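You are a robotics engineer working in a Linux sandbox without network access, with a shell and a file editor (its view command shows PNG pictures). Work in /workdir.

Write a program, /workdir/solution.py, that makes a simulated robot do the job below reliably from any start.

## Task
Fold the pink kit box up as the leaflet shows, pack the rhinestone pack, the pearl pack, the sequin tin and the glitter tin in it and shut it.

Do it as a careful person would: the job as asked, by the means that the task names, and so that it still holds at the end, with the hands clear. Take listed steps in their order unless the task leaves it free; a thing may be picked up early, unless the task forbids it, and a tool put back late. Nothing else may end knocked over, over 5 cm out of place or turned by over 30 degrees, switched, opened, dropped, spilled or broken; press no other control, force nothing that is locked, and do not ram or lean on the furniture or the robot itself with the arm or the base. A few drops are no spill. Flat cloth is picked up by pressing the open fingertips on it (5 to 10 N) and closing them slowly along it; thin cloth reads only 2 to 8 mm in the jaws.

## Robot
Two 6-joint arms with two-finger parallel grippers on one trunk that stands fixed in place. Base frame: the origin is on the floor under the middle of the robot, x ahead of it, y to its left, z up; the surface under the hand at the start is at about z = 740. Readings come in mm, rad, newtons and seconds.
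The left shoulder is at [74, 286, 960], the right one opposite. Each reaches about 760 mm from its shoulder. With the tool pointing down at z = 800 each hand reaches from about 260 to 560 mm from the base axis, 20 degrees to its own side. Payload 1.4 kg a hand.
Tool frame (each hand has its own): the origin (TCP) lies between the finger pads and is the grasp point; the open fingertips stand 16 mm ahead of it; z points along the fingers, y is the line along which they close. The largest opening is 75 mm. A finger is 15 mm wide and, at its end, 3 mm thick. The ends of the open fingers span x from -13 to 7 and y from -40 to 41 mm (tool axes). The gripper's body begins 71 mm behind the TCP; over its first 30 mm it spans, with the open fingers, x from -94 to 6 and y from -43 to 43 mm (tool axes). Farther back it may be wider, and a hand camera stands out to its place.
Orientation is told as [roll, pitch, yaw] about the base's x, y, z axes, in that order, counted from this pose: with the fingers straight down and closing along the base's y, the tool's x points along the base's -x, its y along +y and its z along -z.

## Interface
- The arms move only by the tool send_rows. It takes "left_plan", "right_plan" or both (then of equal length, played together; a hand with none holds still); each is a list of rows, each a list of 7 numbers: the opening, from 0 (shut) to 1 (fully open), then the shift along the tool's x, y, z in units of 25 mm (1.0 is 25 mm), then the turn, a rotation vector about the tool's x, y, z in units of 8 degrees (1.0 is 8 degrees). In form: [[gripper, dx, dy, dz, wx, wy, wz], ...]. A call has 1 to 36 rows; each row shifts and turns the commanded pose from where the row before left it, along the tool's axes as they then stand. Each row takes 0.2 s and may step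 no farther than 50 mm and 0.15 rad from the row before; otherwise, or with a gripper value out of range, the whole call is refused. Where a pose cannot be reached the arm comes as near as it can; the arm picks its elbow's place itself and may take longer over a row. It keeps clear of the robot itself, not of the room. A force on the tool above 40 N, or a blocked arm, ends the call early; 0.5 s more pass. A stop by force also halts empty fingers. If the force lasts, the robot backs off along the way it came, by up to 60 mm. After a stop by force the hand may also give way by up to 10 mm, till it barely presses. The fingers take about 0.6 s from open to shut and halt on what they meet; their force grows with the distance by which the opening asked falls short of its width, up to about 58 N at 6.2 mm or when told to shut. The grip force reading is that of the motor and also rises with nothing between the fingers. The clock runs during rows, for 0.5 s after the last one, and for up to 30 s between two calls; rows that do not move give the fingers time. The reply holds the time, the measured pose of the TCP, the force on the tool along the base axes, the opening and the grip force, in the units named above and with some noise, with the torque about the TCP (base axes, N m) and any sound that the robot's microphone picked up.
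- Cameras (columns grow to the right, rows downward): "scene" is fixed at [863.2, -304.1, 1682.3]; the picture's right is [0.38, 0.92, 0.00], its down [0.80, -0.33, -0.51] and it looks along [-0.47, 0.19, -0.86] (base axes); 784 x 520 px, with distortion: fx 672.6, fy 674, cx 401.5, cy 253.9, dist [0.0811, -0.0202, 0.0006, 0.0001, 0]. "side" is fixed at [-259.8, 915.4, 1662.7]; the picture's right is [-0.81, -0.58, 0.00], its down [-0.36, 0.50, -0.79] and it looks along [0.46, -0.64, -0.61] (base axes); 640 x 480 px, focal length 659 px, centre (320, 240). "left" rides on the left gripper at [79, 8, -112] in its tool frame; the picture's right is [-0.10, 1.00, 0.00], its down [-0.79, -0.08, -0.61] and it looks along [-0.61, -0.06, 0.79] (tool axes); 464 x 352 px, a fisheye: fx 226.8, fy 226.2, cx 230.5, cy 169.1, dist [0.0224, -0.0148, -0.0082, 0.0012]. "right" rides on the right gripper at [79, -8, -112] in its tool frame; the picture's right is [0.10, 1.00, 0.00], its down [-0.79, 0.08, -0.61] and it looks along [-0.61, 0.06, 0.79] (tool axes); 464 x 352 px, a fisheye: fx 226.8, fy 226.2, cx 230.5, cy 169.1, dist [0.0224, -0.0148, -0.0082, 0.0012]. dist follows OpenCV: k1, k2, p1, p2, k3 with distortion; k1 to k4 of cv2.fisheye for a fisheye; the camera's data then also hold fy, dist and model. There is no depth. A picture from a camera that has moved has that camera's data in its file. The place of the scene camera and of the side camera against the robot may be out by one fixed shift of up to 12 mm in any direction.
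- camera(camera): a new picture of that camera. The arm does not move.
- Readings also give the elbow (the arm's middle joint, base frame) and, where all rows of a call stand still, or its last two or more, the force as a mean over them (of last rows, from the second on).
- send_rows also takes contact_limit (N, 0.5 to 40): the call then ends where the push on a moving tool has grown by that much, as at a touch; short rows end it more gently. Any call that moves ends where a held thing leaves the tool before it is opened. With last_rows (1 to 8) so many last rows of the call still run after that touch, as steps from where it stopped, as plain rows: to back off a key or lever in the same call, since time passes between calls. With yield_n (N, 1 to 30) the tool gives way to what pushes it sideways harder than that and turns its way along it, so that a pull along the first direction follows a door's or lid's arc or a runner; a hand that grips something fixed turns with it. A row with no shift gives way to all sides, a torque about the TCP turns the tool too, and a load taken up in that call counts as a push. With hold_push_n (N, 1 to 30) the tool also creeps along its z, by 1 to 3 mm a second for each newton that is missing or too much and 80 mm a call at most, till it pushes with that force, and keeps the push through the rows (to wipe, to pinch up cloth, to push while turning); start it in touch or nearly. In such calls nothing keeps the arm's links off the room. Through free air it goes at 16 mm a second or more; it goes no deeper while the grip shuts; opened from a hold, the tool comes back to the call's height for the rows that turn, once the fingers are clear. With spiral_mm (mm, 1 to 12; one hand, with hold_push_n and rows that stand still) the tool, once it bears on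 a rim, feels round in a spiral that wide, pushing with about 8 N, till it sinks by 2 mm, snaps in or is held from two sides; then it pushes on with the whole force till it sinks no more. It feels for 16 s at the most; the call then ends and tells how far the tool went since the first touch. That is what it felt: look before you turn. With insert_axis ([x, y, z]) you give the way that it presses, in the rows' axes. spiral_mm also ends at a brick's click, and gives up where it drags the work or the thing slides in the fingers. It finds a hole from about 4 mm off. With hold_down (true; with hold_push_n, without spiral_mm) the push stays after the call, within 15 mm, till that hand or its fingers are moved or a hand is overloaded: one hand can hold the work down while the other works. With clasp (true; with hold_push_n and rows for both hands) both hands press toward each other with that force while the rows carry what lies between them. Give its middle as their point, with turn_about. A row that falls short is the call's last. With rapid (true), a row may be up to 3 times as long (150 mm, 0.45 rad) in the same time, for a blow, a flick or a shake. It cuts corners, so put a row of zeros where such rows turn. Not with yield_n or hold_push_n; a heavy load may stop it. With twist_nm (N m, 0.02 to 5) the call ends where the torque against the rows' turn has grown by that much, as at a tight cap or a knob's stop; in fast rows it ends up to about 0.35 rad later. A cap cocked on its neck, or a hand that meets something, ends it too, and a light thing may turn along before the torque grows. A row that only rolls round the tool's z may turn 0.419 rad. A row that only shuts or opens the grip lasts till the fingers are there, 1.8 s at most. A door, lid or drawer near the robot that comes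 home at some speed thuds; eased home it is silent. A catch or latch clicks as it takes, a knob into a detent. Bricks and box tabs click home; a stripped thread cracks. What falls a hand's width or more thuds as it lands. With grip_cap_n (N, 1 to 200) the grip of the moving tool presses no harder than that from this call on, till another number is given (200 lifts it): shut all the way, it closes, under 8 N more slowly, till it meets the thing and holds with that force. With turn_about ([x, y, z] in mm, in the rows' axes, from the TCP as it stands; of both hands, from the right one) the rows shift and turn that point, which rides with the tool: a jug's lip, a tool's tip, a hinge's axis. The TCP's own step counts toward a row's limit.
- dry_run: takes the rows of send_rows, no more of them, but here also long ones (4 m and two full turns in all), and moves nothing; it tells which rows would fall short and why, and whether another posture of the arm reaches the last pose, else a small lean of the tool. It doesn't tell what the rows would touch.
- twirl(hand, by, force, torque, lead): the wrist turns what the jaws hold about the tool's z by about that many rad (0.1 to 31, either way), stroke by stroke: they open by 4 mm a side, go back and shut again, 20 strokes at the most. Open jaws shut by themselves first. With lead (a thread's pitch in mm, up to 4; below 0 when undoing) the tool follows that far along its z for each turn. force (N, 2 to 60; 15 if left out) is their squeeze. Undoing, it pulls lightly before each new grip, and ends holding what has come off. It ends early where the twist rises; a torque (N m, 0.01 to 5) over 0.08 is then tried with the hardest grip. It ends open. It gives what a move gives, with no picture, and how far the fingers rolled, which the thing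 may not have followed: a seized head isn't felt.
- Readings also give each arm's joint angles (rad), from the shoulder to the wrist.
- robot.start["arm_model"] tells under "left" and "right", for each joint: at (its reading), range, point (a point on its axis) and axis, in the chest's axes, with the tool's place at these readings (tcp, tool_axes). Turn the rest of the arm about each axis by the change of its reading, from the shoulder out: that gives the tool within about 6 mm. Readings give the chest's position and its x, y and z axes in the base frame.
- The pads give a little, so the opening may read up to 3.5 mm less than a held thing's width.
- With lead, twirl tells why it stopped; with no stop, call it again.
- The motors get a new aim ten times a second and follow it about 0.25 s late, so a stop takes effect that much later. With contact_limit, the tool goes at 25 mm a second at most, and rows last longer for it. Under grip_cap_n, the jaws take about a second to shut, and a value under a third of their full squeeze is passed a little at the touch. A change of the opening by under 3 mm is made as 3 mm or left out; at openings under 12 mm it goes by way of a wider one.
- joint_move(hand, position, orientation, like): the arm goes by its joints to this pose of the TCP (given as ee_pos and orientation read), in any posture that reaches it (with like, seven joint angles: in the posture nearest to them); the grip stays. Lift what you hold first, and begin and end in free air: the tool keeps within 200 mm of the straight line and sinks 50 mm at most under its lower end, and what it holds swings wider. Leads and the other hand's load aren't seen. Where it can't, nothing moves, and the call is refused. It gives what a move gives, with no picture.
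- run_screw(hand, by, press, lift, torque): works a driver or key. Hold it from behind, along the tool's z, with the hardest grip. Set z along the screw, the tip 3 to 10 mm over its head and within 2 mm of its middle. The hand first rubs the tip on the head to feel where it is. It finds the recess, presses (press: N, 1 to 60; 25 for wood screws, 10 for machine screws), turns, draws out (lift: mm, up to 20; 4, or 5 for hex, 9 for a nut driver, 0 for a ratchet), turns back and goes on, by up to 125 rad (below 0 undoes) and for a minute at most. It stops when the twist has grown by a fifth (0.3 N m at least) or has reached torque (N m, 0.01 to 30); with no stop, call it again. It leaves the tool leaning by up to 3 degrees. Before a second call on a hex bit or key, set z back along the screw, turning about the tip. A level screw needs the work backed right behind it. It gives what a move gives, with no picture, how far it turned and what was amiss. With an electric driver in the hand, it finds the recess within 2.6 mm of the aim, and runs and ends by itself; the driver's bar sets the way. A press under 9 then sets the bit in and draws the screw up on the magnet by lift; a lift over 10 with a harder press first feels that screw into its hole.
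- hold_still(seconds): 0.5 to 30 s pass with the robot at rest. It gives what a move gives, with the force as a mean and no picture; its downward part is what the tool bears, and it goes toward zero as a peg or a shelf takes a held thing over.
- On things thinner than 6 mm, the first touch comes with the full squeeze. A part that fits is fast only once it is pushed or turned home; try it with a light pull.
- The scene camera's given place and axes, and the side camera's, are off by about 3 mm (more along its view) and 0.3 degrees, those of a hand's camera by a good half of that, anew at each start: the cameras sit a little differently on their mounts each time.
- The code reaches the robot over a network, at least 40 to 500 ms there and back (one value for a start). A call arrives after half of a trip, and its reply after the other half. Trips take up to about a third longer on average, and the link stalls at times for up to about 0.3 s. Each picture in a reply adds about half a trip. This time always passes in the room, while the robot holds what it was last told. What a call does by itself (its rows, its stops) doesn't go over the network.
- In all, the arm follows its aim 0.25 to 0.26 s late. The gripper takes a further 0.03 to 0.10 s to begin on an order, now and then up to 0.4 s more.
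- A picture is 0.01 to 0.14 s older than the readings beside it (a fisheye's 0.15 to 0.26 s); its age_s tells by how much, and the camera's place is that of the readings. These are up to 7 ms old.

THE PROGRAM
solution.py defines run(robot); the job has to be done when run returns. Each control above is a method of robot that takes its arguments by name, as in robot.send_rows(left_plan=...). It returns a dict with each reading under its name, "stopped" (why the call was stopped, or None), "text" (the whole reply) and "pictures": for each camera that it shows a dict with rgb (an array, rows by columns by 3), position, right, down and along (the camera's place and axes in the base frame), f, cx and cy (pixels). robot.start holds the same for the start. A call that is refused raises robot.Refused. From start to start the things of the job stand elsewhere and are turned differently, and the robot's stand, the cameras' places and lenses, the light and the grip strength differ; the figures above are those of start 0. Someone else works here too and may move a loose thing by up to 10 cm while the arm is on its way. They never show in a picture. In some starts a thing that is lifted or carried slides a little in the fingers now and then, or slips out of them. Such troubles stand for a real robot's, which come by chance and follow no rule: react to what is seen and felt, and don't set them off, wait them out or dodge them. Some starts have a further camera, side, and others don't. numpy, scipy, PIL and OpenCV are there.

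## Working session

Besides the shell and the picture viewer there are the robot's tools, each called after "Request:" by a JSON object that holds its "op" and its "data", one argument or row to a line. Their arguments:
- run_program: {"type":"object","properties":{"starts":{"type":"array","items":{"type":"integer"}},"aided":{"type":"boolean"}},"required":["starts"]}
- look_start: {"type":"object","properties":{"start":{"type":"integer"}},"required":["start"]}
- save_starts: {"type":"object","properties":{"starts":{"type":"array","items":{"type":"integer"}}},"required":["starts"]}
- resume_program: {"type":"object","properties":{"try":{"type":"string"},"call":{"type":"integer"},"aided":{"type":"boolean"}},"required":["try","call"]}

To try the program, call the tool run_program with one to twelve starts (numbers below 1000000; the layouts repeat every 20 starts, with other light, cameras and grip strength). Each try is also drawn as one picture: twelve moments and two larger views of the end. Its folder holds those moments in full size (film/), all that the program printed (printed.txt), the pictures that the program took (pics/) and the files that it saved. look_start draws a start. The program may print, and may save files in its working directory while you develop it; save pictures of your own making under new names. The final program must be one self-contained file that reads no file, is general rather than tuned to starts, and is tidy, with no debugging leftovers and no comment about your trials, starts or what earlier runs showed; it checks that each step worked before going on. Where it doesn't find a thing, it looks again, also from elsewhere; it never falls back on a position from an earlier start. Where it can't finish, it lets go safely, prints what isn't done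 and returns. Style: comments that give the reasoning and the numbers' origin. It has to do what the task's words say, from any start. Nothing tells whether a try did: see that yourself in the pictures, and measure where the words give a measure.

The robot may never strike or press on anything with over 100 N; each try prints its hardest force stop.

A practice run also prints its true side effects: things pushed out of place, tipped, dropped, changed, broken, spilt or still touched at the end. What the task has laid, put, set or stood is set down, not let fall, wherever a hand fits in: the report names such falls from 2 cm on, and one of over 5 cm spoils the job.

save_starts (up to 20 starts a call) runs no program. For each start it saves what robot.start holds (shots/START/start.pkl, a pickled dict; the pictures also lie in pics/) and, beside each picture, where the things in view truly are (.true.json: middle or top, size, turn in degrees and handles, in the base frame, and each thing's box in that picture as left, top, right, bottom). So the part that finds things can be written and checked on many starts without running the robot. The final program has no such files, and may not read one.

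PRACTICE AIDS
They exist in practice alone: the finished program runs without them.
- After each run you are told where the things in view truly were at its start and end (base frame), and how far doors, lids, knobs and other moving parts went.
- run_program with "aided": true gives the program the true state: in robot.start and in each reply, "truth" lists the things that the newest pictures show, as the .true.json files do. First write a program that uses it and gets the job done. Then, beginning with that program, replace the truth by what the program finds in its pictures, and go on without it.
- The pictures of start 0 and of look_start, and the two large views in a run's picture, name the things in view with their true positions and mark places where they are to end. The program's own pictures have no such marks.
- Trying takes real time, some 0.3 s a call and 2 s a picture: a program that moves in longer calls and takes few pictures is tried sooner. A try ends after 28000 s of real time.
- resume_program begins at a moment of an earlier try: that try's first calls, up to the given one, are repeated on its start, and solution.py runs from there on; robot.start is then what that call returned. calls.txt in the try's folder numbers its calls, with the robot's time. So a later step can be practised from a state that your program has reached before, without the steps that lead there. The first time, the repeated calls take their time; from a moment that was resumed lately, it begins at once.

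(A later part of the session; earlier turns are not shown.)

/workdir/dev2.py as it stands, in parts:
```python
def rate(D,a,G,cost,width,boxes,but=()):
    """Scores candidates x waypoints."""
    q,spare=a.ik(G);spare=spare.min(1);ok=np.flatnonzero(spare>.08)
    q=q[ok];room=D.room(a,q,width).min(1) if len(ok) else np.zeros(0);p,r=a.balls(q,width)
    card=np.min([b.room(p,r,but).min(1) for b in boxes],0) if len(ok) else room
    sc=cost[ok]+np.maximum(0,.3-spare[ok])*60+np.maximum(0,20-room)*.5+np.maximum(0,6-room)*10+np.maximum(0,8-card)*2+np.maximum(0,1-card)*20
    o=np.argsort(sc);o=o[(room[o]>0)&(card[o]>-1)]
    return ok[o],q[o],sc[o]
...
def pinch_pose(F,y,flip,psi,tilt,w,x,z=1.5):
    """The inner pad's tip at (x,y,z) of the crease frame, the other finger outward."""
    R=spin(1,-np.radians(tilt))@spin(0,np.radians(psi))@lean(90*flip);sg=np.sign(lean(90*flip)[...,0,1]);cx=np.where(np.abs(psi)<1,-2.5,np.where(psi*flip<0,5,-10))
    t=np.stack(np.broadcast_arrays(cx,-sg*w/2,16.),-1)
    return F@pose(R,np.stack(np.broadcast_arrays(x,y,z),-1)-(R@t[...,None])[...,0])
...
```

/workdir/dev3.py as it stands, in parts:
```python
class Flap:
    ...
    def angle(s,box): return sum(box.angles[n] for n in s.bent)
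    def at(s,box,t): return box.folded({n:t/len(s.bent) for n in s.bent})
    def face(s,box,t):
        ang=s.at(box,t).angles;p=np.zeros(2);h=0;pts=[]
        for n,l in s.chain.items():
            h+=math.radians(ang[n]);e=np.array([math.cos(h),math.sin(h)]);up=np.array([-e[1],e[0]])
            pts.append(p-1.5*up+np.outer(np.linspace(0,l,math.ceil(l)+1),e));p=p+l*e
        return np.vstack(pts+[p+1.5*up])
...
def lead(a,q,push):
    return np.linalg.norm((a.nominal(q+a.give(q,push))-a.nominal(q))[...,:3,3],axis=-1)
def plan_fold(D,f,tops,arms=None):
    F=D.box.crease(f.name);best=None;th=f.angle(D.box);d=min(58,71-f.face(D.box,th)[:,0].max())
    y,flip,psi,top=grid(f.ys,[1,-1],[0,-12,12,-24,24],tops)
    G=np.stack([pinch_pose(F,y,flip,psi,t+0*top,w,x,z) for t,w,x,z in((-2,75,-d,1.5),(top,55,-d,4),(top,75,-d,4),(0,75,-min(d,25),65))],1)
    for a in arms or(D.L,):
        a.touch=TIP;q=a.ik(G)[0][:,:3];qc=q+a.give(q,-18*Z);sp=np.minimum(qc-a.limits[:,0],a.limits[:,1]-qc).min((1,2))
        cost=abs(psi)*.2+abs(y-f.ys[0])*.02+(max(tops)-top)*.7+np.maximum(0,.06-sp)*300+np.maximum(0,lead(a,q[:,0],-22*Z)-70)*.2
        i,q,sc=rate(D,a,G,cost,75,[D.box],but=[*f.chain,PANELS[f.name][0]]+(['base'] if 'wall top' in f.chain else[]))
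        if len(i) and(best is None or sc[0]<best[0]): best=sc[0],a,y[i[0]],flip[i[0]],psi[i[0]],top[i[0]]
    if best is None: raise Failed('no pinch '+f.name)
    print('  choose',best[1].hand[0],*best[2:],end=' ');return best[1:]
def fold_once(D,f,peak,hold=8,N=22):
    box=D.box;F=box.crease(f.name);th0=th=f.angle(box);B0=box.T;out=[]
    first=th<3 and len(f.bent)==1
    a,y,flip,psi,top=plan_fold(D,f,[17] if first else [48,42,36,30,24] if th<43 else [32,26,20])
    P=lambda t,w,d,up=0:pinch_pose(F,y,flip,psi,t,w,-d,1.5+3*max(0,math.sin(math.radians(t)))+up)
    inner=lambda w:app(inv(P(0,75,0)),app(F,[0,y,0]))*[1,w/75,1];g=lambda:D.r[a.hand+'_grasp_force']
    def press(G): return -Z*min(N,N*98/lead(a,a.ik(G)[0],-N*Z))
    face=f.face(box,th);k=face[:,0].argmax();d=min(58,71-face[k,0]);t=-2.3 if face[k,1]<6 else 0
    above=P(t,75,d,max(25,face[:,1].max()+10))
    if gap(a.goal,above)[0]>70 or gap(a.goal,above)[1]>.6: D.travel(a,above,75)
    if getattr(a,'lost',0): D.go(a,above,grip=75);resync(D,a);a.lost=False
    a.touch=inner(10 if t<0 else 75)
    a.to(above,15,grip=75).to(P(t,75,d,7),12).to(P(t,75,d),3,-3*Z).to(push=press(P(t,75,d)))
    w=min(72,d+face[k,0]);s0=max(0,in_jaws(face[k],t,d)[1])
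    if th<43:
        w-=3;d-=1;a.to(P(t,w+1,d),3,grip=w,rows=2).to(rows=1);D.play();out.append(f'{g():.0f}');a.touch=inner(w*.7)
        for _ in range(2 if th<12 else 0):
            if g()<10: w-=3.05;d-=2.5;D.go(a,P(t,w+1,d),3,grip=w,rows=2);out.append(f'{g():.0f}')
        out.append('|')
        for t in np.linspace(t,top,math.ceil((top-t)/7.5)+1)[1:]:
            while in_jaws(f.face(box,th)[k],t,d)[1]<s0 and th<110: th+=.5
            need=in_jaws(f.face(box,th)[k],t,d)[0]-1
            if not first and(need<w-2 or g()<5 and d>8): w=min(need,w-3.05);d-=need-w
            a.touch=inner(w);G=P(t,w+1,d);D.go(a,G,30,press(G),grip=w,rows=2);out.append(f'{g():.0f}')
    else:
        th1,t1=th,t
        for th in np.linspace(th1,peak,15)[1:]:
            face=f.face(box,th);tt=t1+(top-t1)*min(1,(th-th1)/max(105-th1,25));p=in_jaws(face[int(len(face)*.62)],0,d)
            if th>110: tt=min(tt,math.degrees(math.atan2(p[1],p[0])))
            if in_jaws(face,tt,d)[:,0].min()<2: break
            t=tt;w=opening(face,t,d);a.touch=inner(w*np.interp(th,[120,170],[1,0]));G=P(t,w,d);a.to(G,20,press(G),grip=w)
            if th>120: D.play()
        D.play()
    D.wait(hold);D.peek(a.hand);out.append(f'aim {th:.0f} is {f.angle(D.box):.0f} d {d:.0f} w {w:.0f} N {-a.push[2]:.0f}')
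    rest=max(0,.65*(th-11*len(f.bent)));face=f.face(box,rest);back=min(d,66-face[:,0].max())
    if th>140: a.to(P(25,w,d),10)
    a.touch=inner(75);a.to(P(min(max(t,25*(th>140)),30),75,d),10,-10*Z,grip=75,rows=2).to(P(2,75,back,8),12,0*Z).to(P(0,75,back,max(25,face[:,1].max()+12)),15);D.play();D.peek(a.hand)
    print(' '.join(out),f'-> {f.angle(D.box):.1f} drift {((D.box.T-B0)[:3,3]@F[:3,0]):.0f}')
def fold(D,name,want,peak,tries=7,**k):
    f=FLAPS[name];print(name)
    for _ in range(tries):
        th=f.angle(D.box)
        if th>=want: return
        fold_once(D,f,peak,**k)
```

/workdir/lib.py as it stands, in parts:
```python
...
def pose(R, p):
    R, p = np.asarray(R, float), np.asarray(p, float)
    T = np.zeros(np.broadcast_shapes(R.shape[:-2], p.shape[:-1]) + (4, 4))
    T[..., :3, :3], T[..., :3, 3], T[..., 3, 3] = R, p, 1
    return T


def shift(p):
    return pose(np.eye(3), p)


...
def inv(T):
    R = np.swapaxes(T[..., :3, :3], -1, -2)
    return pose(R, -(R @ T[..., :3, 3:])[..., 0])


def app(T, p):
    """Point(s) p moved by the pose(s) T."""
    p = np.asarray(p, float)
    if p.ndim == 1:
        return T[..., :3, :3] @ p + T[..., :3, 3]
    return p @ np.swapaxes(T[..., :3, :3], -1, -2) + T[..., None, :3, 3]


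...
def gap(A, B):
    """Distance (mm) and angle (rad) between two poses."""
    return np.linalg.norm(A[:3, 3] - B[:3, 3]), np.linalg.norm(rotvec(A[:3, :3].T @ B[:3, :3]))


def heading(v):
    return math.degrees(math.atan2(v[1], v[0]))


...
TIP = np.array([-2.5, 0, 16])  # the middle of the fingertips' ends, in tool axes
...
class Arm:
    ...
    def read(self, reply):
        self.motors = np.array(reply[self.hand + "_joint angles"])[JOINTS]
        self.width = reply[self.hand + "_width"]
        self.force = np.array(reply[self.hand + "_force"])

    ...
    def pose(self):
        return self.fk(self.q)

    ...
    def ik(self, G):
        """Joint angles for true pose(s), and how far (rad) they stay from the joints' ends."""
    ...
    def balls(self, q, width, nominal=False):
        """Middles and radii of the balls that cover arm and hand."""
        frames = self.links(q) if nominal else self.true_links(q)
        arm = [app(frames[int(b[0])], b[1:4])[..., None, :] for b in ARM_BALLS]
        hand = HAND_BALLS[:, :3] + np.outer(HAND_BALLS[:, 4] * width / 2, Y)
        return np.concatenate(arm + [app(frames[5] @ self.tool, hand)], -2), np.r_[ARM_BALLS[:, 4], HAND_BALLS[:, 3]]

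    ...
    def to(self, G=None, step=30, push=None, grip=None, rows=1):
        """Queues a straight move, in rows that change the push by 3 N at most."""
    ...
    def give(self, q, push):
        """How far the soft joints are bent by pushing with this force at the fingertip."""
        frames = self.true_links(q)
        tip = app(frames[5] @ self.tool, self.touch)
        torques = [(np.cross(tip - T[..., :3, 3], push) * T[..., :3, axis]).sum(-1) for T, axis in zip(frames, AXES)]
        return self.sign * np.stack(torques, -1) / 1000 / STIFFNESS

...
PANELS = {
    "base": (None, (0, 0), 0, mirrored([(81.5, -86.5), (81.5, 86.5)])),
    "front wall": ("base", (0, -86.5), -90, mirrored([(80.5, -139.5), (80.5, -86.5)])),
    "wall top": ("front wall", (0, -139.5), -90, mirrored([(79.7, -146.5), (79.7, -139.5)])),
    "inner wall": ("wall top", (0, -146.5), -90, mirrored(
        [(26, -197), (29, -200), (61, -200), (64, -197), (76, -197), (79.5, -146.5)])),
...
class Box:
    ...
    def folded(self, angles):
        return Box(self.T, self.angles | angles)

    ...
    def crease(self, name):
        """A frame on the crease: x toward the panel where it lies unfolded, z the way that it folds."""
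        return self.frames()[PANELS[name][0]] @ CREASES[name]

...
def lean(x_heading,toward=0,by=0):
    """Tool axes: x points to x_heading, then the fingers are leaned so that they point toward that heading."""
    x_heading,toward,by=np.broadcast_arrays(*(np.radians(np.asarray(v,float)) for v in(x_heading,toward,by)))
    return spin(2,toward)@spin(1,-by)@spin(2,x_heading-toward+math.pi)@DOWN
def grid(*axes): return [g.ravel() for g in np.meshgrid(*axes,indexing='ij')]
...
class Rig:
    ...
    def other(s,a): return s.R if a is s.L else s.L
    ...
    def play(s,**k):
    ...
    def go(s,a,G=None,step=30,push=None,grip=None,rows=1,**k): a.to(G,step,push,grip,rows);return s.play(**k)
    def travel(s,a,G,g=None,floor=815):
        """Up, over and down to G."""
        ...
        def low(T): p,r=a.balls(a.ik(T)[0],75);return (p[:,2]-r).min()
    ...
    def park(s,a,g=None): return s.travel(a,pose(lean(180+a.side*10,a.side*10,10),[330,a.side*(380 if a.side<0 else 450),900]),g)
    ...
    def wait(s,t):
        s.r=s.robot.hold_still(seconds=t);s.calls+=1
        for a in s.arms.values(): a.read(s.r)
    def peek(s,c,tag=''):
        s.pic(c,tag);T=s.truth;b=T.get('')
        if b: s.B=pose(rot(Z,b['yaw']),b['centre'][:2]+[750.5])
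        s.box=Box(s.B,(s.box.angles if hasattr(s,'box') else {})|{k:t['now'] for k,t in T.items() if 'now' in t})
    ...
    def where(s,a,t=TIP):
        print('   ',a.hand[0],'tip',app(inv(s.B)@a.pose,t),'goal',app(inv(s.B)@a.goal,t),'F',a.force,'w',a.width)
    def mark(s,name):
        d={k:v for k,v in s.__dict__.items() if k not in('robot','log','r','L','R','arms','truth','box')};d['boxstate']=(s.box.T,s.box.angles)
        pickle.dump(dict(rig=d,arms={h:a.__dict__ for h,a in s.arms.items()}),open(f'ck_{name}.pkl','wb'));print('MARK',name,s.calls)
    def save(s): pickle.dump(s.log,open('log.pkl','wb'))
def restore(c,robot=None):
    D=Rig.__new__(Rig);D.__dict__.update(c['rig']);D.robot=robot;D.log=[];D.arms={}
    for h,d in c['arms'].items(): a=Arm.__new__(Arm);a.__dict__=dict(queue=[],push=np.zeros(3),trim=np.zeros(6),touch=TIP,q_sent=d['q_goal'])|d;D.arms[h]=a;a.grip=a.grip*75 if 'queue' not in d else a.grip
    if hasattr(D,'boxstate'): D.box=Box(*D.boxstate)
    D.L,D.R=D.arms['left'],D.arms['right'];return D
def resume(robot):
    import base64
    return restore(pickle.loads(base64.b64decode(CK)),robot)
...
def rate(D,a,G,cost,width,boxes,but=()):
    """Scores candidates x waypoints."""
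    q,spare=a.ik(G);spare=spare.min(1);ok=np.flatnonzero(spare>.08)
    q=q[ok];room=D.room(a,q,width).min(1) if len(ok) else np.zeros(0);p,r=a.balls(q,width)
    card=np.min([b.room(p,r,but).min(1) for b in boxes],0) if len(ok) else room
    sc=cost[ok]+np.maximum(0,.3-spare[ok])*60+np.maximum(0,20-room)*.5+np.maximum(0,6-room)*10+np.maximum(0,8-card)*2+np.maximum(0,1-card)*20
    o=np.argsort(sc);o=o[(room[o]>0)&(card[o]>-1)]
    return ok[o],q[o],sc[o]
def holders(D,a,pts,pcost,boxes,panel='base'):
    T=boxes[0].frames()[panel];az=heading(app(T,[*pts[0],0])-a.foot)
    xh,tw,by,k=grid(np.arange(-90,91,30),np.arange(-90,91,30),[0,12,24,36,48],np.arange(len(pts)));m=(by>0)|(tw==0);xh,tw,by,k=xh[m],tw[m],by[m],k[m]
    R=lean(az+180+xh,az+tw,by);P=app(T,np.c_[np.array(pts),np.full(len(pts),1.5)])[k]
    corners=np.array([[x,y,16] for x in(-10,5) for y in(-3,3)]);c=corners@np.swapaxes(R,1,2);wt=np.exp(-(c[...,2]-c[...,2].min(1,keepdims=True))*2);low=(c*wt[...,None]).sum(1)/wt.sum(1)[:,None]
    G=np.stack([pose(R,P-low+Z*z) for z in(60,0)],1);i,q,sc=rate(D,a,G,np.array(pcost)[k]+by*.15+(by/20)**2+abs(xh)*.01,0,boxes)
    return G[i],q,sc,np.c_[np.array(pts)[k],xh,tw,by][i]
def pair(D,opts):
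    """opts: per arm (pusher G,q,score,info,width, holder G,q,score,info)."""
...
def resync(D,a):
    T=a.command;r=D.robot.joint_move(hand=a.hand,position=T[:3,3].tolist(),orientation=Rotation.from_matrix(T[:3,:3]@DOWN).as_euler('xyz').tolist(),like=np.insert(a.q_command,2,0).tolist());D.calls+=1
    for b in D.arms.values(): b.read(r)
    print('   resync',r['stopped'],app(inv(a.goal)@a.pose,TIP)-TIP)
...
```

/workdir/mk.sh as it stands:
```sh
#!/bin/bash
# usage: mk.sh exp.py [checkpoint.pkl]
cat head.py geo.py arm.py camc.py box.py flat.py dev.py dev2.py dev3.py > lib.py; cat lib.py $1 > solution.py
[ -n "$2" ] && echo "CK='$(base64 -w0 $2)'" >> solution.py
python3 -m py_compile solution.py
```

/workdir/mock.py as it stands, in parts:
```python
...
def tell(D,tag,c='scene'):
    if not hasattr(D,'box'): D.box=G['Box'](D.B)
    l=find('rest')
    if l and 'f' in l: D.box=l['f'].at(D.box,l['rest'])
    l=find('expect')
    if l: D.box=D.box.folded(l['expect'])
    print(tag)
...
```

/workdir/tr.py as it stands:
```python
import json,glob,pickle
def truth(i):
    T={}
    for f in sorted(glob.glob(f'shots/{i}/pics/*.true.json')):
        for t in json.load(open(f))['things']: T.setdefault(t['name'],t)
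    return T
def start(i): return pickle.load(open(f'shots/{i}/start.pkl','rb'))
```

```bash
cd /workdir
python3 - <<'E'
s=open('/workdir/dev3.py').read()
s=s.replace("""    def at(s,box,t): return box.folded({n:t/len(s.bent) for n in s.bent})""","""    def at(s,box,t):
        second=min(t/2,7+t/18) if len(s.bent)>1 else 0
        return box.folded(dict(zip(s.bent,(t-second,second))))""")
s=s.replace("a.touch=TIP;q=a.ik(G)[0][:,:3];","a.touch=TIP;q=a.ik(G)[0][:,:3];soft=np.maximum(0,lead(a,q[:,1],-(22 if th<25 else 18)*Z)-103);")
s=s.replace("np.maximum(0,lead(a,q[:,0],-22*Z)-70)*.2","soft*1.5+np.maximum(0,lead(a,q[:,0],-22*Z)-70)*.2")
s=s.replace("[17] if first else [48,42,36,30,24] if th<43 else","[17] if first else [36,30,24] if th<25 else [42,36,30,24] if th<43 else")
s=s.replace("N*98/lead","N*103/lead")
s=s.replace("""            if g()<10: w-=3.05;d-=2.5;D.go(a,P(t,w+1,d),3,grip=w,rows=2);out.append(f'{g():.0f}')
        out.append('|')
        for t in np.linspace(t,top,math.ceil((top-t)/7.5)+1)[1:]:
""","""            if g()<10.5: w-=3.05;d-=3;D.go(a,grip=w,rows=2);out.append(f'{g():.0f}')
        out.append('|');slow=not first and th0<25
        for t in np.linspace(t,top,math.ceil((top-t)/(5.5 if slow else 7.5))+1)[1:]:
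""")
s=s.replace("""            if not first and(need<w-2 or g()<5 and d>8): w=min(need,w-3.05);d-=need-w
            a.touch=inner(w);G=P(t,w+1,d);D.go(a,G,30,press(G),grip=w,rows=2);out.append(f'{g():.0f}')
""","""            if not first and(need<w-2 or slow and g()<6.5 and d>6): w=min(need,w-3.05);d-=need-w
            a.touch=inner(w);G=P(t,w+1,d);a.to(G,30,press(G),grip=w,rows=2).to(rows=6 if slow and t>12 else 1);D.play();out.append(f'{g():.0f}')
            if getattr(a,'lost',0) or slow and d<=6 and g()<5: break
""")
s=s.replace(""".to(P(2,75,back,8),12,0*Z).to(P(0,75,back,max(25,face[:,1].max()+12)),15);D.play()""",""".to(P(min(t,15),75,d,8),12,0*Z).to(P(0,75,back,max(25,face[:,1].max()+12)),15);D.play()""")
s=s.replace("rest=max(0,.65*(th-11*len(f.bent)))","rest=max(0,.65*(th-11-6*(len(f.bent)-1)))")
s+='''
FINGERS=np.array([[x,s*(3+.25*(16-z)),z] for z,lo in((16,-10),(10,-13),(4,-16),(-3,-20),(-9,-25),(-15,-30),(-21,-36)) for x in(5,lo) for s in(1,-1)])
def hold(D,o,HG,N=16):
    D.travel(o,HG[0],0);o.touch=TIP
    if getattr(o,'lost',0): resync(D,o);o.lost=False
    o.to(shift(8*Z)@HG[1],15).to(HG[1],4,-3*Z).to(push=-N*Z);D.play()
def unhold(D,o): o.to(push=0*Z).to(shift(70*Z)@o.goal,15);D.play()
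def ear_poses(box,name,R,angles,r=38):
    C=box.crease(name);h=C[:3,1]*np.sign(C[2,1]);p=(FINGERS-TIP)@np.swapaxes(R,1,2);low=p@h<25;G=[]
    for t in np.radians(angles):
        e=C[:3,0]*math.cos(t)+C[:3,2]*math.sin(t);n=C[:3,2]*math.cos(t)-C[:3,0]*math.sin(t)
        tip=C[:3,3]+e*(r-((p@e)*low).sum(1)/low.sum(1))[:,None]-n*(1.5+np.where(low,p@n,-99).max(1))[:,None]
        G.append(pose(R,tip-R@TIP))
    return np.stack(G,1)
def fold_ear(D,name,peak=138):
    box=D.box;th0=box.angles[name];sv=-1 if 'front' in name else 1;opts=[];angles=np.r_[np.linspace(th0-16,peak,12)]
    pts=[(0,-sv*v) for v in(175,115,60)]+[(u,sv*-175) for u in(-55,55)]+[(u,-175) for u in(-55,55)];pc=[0,0,3,1,1,4,4]
    for a in(D.L,D.R):
        az=heading(box.crease(name)[:3,3]-a.foot);xh,tw,by=grid(np.arange(-105,106,15),np.arange(-90,91,30),[0,10,20,30,40]);m=(by>0)|(tw==0);xh,tw,by=xh[m],tw[m],by[m]
        G=ear_poses(box,name,lean(az+180+xh,az+tw,by),angles);G=np.concatenate([shift(45*Z)@G[:,:1],G],1)
        i,q,sc=rate(D,a,G[:,[0,1,4,7,10,12]],by*.25+abs(xh)*.01,0,[box],but=[name])
        if len(i): opts.append((a,(G[i],q,sc,np.c_[xh,tw,by][i],0),holders(D,D.other(a),pts,pc,[box,box.folded({name:90})])))
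    a,G,HG,_=pair(D,opts);o=D.other(a);B0=box.T
    if getattr(o,'held',None) is None or gap(o.held,HG[1])[0]>3:
        for b in(a,o):
            if getattr(b,'held',None) is not None: unhold(D,b);b.held=None
        D.park(a);hold(D,o,HG);o.held=HG[1]
    D.travel(a,G[0],0);a.touch=TIP
    for g in G[1:]: a.to(g,12)
    D.play();D.wait(8);D.peek(a.hand);top=dict(D.box.angles)
    expect={name:.65*(peak-11)}
    for g in G[-2:5:-1]: a.to(g,12)
    D.go(a,shift(50*Z)@a.goal,15);D.peek(a.hand);side=PANELS[name][0]
    print(name,f'peak {top[name]:.0f} side {top[side]:.0f} -> {D.box.angles[name]:.1f} side {D.box.angles[side]:.0f} drift',(D.box.T-B0)[:2,3])
'''
open('/workdir/dev3.py','w').write(s)
E
cat > e13.py <<'E'
def run(robot):
    D=resume(robot)
    try:
        D.tell('start')
        for n in('left back ear','right back ear','left front ear','right front ear'): fold_ear(D,n)
        for b in(D.L,D.R):
            if getattr(b,'held',None) is not None: unhold(D,b);b.held=None
        D.park(D.R);D.tell('ears');D.mark('a')
        fold(D,'inner wall',82,150,8);D.tell('inner');D.mark('b')
        fold(D,'front wall',48,92,8);D.park(D.L);D.tell('end');D.mark('c')
    except Failed as e: print('NOTE',e)
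    finally: D.save()
E
./mk.sh e13.py runs/026_start10/ck_a.pkl; W=110 python3 mock.py | grep -v '^10 '
```

```text
mock ok
   choose left pushes [0 0 0] hold [   0 -175    0    0    0] clear 30 score 0.0
left back ear peak 0 side 74 -> 82.5 side 74 drift [0. 0.]
   choose left pushes [0 0 0] hold [   0 -175    0    0    0] clear 75 score 0.0
right back ear peak -0 side 82 -> 82.5 side 82 drift [0. 0.]
   choose right pushes [0 0 0] hold [  0 175   0   0   0] clear 58 score 0.0
left front ear peak 0 side 74 -> 82.5 side 74 drift [0. 0.]
   choose right pushes [0 0 0] hold [  0 175   0   0   0] clear 72 score 0.0
right front ear peak -0 side 82 -> 82.5 side 82 drift [0. 0.]
  choose l -15 -1 12 24 
  choose l -15 -1 12 24 
  choose l -15 -1 12 24 
  choose l -15 -1 12 24 
  choose l -15 -1 12 24 
  choose l -15 -1 12 24 
  choose l -15 -1 0 42 
  choose l -15 -1 0 42 
  choose l -15 -1 12 17 
  choose l -15 -1 12 17 
  choose l -15 -1 12 24 
  choose l -15 -1 12 24 
  choose l -15 -1 0 24 
  choose l -15 -1 0 24 
  choose l -15 -1 0 30 
  choose l -15 -1 0 42 
```

```bash
cd /workdir; python3 - <<'E'
exec(open('/workdir/lib.py').read())
D=restore(pickle.load(open('/workdir/runs/009_start10/ck_cal.pkl','rb')))
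for run,h,sel in(('022','right',slice(-8,None)),('026','left',slice(0,3))):
  a=D.arms[h]
  for e in [e for e in pickle.load(open(f'/workdir/runs/{run}_start10/log.pkl','rb')) if e[0]=='move' and h in e[1]][sel]:
    m,qs,qc=e[1][h][:3]
    o=[]
    for q,n in((qc,True),(m,True),(m,False)):
        p,r=a.balls(q,75,n);bar=np.hypot(np.maximum(p[...,0]-162,0),np.maximum(p[...,2]-860,0))-r;i=7+bar[7:].argmin();o.append((int(bar[i]),int(i),p[i].round().astype(int).tolist()))
    print(run,o)
E
```

```text
022 [(12, 20, [183, 78, 876]), (8, 20, [183, 75, 868]), (33, 20, [209, 35, 864])]
022 [(1, 20, [177, 60, 775]), (7, 20, [184, 73, 822]), (32, 20, [209, 33, 819])]
022 [(73, 31, [240, 73, 728]), (68, 30, [234, 59, 787]), (84, 30, [251, 27, 798])]
022 [(11, 20, [182, 78, 877]), (6, 20, [181, 74, 868]), (30, 20, [207, 34, 865])]
022 [(1, 20, [177, 60, 775]), (7, 20, [183, 73, 822]), (32, 20, [209, 33, 819])]
022 [(73, 31, [240, 73, 728]), (67, 30, [233, 61, 788]), (83, 30, [250, 28, 799])]
022 [(11, 20, [182, 78, 877]), (7, 20, [182, 75, 868]), (31, 20, [207, 36, 864])]
022 [(0, 20, [176, 60, 775]), (4, 20, [181, 74, 824]), (30, 20, [206, 33, 820])]
026 [(43, 35, [219, 58, 841]), (43, 35, [220, 56, 844]), (50, 35, [226, 65, 843])]
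026 [(33, 35, [210, 65, 792]), (45, 35, [222, 57, 821]), (52, 35, [228, 65, 820])]
026 [(22, 35, [198, 69, 795]), (44, 35, [221, 57, 821]), (51, 35, [227, 66, 819])]
```

```bash
cd /workdir; python3 - <<'E'
s=open('/workdir/dev2.py').read()
s=s.replace("def rate(D,a,G,cost,width,boxes,but=()):","def rate(D,a,G,cost,width,boxes,but=(),push=0):")
s=s.replace("p,r=a.balls(q,width)\n    card=","""p,r=a.balls(q+a.give(q,-push*Z),width,True)
    if len(ok): room=np.minimum(room,(np.hypot(np.maximum(p[...,0]-162,0),np.maximum(p[...,2]-860,0))-r)[...,7:].min((1,2))-5)
    p,r=a.balls(q,width)
    card=""")
open('/workdir/dev2.py','w').write(s)
s=open('/workdir/dev3.py').read()
s=s.replace("for a in arms or(D.L,):","for a in arms or(D.L,D.R):").replace("if 'wall top' in f.chain else[]))","if 'wall top' in f.chain else[]),push=22)")
s=s.replace("    P=lambda t,w,d,up=0:pinch_pose(F,y,flip,psi,t,w,-d,1.5+3*max(0,math.sin(math.radians(t)))+up)\n    inner=lambda w:app(inv(P(0,75,0))","    if getattr(D,'busy',None)!=a.hand: D.park(D.other(a));D.busy=a.hand\n    P=lambda t,w,d,up=0:pinch_pose(F,y,flip,psi,t,w,-d,1.5+3*max(0,math.sin(math.radians(t)))+up)\n    inner=lambda w:app(inv(P(0,75,0))")
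open('/workdir/dev3.py','w').write(s)
E
./mk.sh e13.py runs/026_start10/ck_a.pkl; W=110 python3 mock.py | grep -v '^10 ' | tail -12 | tr '\n' ' '
```

```text
left front ear peak 0 side 74 -> 82.5 side 74 drift [0. 0.]    choose right pushes [0 0 0] hold [  0 175   0   0   0] clear 72 score 0.0 right front ear peak -0 side 82 -> 82.5 side 82 drift [0. 0.]   choose r -15 -1 12 36    choose r -15 -1 12 36    choose r -15 -1 12 42    choose r -15 -1 12 32  aim 150 is 49 d 31 w 21 N 22 -> 86.5 drift 0   choose l -15 -1 0 17    choose l -15 -1 0 30    choose l -15 -1 0 30    choose l -15 -1 0 42  
```

Request:
{"op": "resume_program", "data": {
  "try": "runs/026_start10",
  "call": 230,
  "aided": true
}}

```text
start 10: the program ran to its end; ended at 946 s after 215 calls; force stops 0; side effects: none; picture: runs/027_start10/film.png
truly, at the start (base frame, mm): pink kit box middle [385.0, 65.0, 750.0], turned -1.0 degrees; rhinestone pack middle [365.0, -179.0, 758.0], turned 112.0 degrees; pink kit box inside top [385.0, 67.0, 752.0], turned -1.0 degrees; pearl pack middle [265.0, -118.0, 758.0], turned -83.0 degrees; sequin tin middle [279.0, -210.0, 758.0], turned -78.0 degrees; glitter tin middle [260.0, -299.0, 758.0], turned 15.0 degrees; pink kit box left side middle [277.0, 67.0, 750.0], turned to -0.0 degrees (shut 90.0, open 0.0); pink kit box left front ear middle [275.0, -46.0, 750.0], turned to -0.0 degrees (shut 90.0, open 0.0); pink kit box front wall middle [383.0, -48.0, 750.0], turned to -0.0 degrees (shut 90.0, open 0.0); teal project board middle [385.0, 67.0, 744.0], turned -91.0 degrees; pink kit box wall top middle [383.0, -78.0, 750.0], turned to -0.0 degrees (shut 90.0, open 0.0); pink kit box left back ear middle [278.0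, 179.0, 750.0], turned to 0.0 degrees (shut 90.0, open 0.0); pink kit box inner wall middle [382.0, -107.0, 750.0], turned to -0.0 degrees (shut 90.0, open 0.0); pink kit box back wall middle [386.0, 179.0, 750.0], turned to -0.0 degrees (shut 90.0, open 0.0); pink kit box right side middle [493.0, 64.0, 750.0], turned to -0.0 degrees (shut 90.0, open 0.0); pink kit box right front ear middle [491.0, -49.0, 750.0], turned to -0.0 degrees (shut 90.0, open 0.0)
truly, at the end (base frame, mm): pink kit box middle [357.0, 56.0, 750.0], turned 0.0 degrees; rhinestone pack middle [365.0, -179.0, 758.0], turned 112.0 degrees; pink kit box inside top [357.0, 58.0, 752.0], turned 0.0 degrees; pearl pack middle [247.0, -118.0, 758.0], turned -88.0 degrees; sequin tin middle [279.0, -210.0, 758.0], turned -78.0 degrees; glitter tin middle [260.0, -299.0, 758.0], turned 15.0 degrees; pink kit box inner wall middle [357.0, -116.0, 752.0], turned to -0.6 degrees (shut 90.0, open 0.0); pink kit box wall top middle [357.0, -87.0, 751.0], turned to 3.7 degrees (shut 90.0, open 0.0); pink kit box front wall middle [357.0, -57.0, 750.0], turned to -0.0 degrees (shut 90.0, open 0.0); pink kit box left front ear middle [296.0, -35.0, 783.0], turned to 73.7 degrees (shut 90.0, open 0.0); pink kit box right front ear middle [415.0, -36.0, 781.0], turned to 71.4 degrees (shut 90.0, open 0.0); pink kit box lid flap middle [357.0, 381.0, 750.0], turned to 0.0 degrees (shut 90.0, open 0.0); pink kit box left side middle [269.0, 56.0, 776.0], turned to 75.1 degrees (shut 90.0, open 0.0); teal project board middle [385.0, 67.0, 744.0], turned -91.0 degrees; pink kit box right side middle [443.0, 56.0, 777.0], turned to 81.6 degrees (shut 90.0, open 0.0); pink kit box lid middle [357.0, 278.0, 750.0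], turned to 0.0 degrees (shut 90.0, open 0.0)
truly, parts that move: pink kit box left side turns from 90 (shut) to 0 (open) degrees: -0 at the start, -0 to 127.4 on the way, 75.1 at the end; pink kit box left front ear turns from 90 (shut) to 0 (open) degrees: -0 at the start, -0 to 126.8 on the way, 73.7 at the end; pink kit box front wall turns from 90 (shut) to 0 (open) degrees: -0 at the start, -0.2 to 2 on the way, -0 at the end; pink kit box wall top turns from 90 (shut) to 0 (open) degrees: -0 at the start, -0.3 to 16.3 on the way, 3.7 at the end; pink kit box left back ear turns from 90 (shut) to 0 (open) degrees: 0 at the start, 0 to 136.5 on the way, 80.4 at the end; pink kit box inner wall turns from 90 (shut) to 0 (open) degrees: -0 at the start, -1.3 to 14.2 on the way, -0.6 at the end; pink kit box back wall turns from 90 (shut) to 0 (open) degrees: -0 at the start, -2.7 to 0.2 on the way, -0.1 at the end; pink kit box right side turns from 90 (shut) to 0 (open) degrees: -0 at the start, -0 to 137.6 on the way, 81.6 at the end
  0] clear 75 score 0.0
right back ear peak 80 side 92 -> 45.5 side 82 drift [ 0. -1.]
   choose right pushes [-75   0   0] hold [  0 175   0   0   0] clear 97 score 2.3
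left front ear peak 127 side 84 -> 74.5 side 84 drift [0. 0.]
   choose right pushes [0 0 0] hold [  0 175   0   0   0] clear 72 score 0.0
right front ear peak 122 side 89 -> 71.7 side 89 drift [0. 0.]
ears (357 64 -1) rbe=45.5 lbe=80.4 rs=81.9 ls=75.5
MARK a 265
inner wall
  choose r -15 -1 0 36 5 2 7 | 6 10 8 0 aim 25 is 0 d 3 w 59 N 22 -> 0.3 drift 1
  choose r -15 -1 0 36 3 1 6 | 10 9 8 8 3 aim 31 is 29 d 2 w 59 N 22 -> 0.4 drift 1
  choose r -15 -1 0 36 0 2 5 | 10 9 7 4 aim 26 is 24 d 2 w 59 N 22 -> 0.2 drift 1
  choose r -15 -1 0 36 STOP stopped in row 3 (right hand): the held thing left the tool; the commanded  []
4 4 5 | 13 12 11 8 0 aim 32 is -1 d 2 w 59 N -0 -> 0.3 drift 1
  choose r -15 -1 0 36    resync None [ 4.5 -1.8  4.7]
STOP stopped in row 5 (right hand): the held thing left the tool; the commanded  []
6 14 | 12 10 7 2 0 aim 34 is 1 d 8 w 62 N -0 -> 0.8 drift 0
  choose r -15 -1 0 36    resync None [ 3.6 -2.3  4.6]
STOP stopped in row 3 (right hand): the held thing left the tool; the commanded  []
2 9 12 | 11 10 8 5 0 aim 34 is 1 d 4 w 59 N -0 -> 1.4 drift 0
  choose r -15 -1 0 36    resync None [ 5.5 -2.2  6.6]
STOP stopped in row 4 (right hand): the held thing left the tool; the commanded  []
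3 13 | 11 10 8 4 0 aim 35 is 1 d 8 w 62 N -0 -> 1.6 drift 0
  choose r -15 -1 0 36    resync None [ 3.6 -2.7  4. ]
STOP stopped in row 5 (right hand): the held thing left the tool; the commanded  []
4 14 | 13 11 9 0 aim 29 is 2 d 9 w 65 N -0 -> 2.5 drift 1
inner (357 59 -1) wt=3.3 lfe=73.9 rfe=71.8 ls=75.2 rs=81.7
MARK b 366
front wall
  choose r -15 -1 12 17    resync None [ 1.9 -2.   3.2]
0 12 | 11 9 6 aim 12 is -0 d -44 w 65 N 22 -> 0.0 drift 0
  choose r -15 -1 12 17 3 13 | 11 8 5 aim 12 is -0 d -43 w 65 N 22 -> 0.0 drift 1
  choose r -15 -1 12 17 3 4 12 | 10 8 6 aim 12 is -0 d -47 w 62 N 22 -> 0.0 drift 0
  choose r -15 -1 12 17 4 14 | 12 10 6 aim 12 is -0 d -43 w 65 N 22 -> 0.0 drift 1
  choose r -15 -1 12 17 5 7 11 | 10 8 5 aim 12 is -0 d -47 w 62 N 22 -> 0.0 drift 0
  choose r -15 -1 12 17 3 9 12 | 11 8 6 aim 12 is -0 d -46 w 62 N 22 -> 0.0 drift 0
  choose r -15 -1 12 17 3 11 | 9 7 4 aim 12 is -0 d -43 w 65 N 22 -> 0.0 drift 0
  choose r -15 -1 12 17 6 11 | 10 8 5 aim 12 is -0 d -44 w 65 N 22 -> 0.0 drift 1
end (357 56 0) wt=3.7 lfe=73.7 rfe=71.4 ls=75.1 rs=81.6
MARK c 445
```

```bash
cd /workdir && ls && wc -l *.py
```

```text
__pycache__
a1.py
a2.py
a3.py
a4.py
a5.py
a6.py
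a7.py
a8.py
a9.py
arm.py
arm_old.py
b1.py
box.py
cal19.pkl
caldata.pkl
cam.py
camc.py
dev.py
dev0.py
dev2.py
dev3.py
e1.py
e10.py
e11.py
e12.py
e13.py
e2.py
e3.py
e4.py
e5.py
e6.py
e7.py
e8.py
e9.py
flat.py
geo.py
head.py
kin.py
lib.py
lib0.py
mk.sh
mock.py
pics
runs
sh.py
shots
solution.py
start0
tr.py
v
    22 a1.py
    53 a2.py
    24 a3.py
    34 a4.py
    14 a5.py
    31 a6.py
    29 a7.py
    16 a8.py
    19 a9.py
   231 arm.py
   162 arm_old.py
     6 b1.py
    64 box.py
    28 cam.py
    47 camc.py
   121 dev.py
    22 dev0.py
   111 dev2.py
   116 dev3.py
    36 e1.py
     7 e10.py
     8 e11.py
    26 e12.py
    12 e13.py
    21 e2.py
     9 e3.py
    17 e4.py
    18 e5.py
    28 e6.py
    15 e7.py
    34 e8.py
    17 e9.py
    35 flat.py
    92 geo.py
     8 head.py
    54 kin.py
   825 lib.py
    82 lib0.py
    42 mock.py
    12 sh.py
   838 solution.py
     7 tr.py
  3393 total
```

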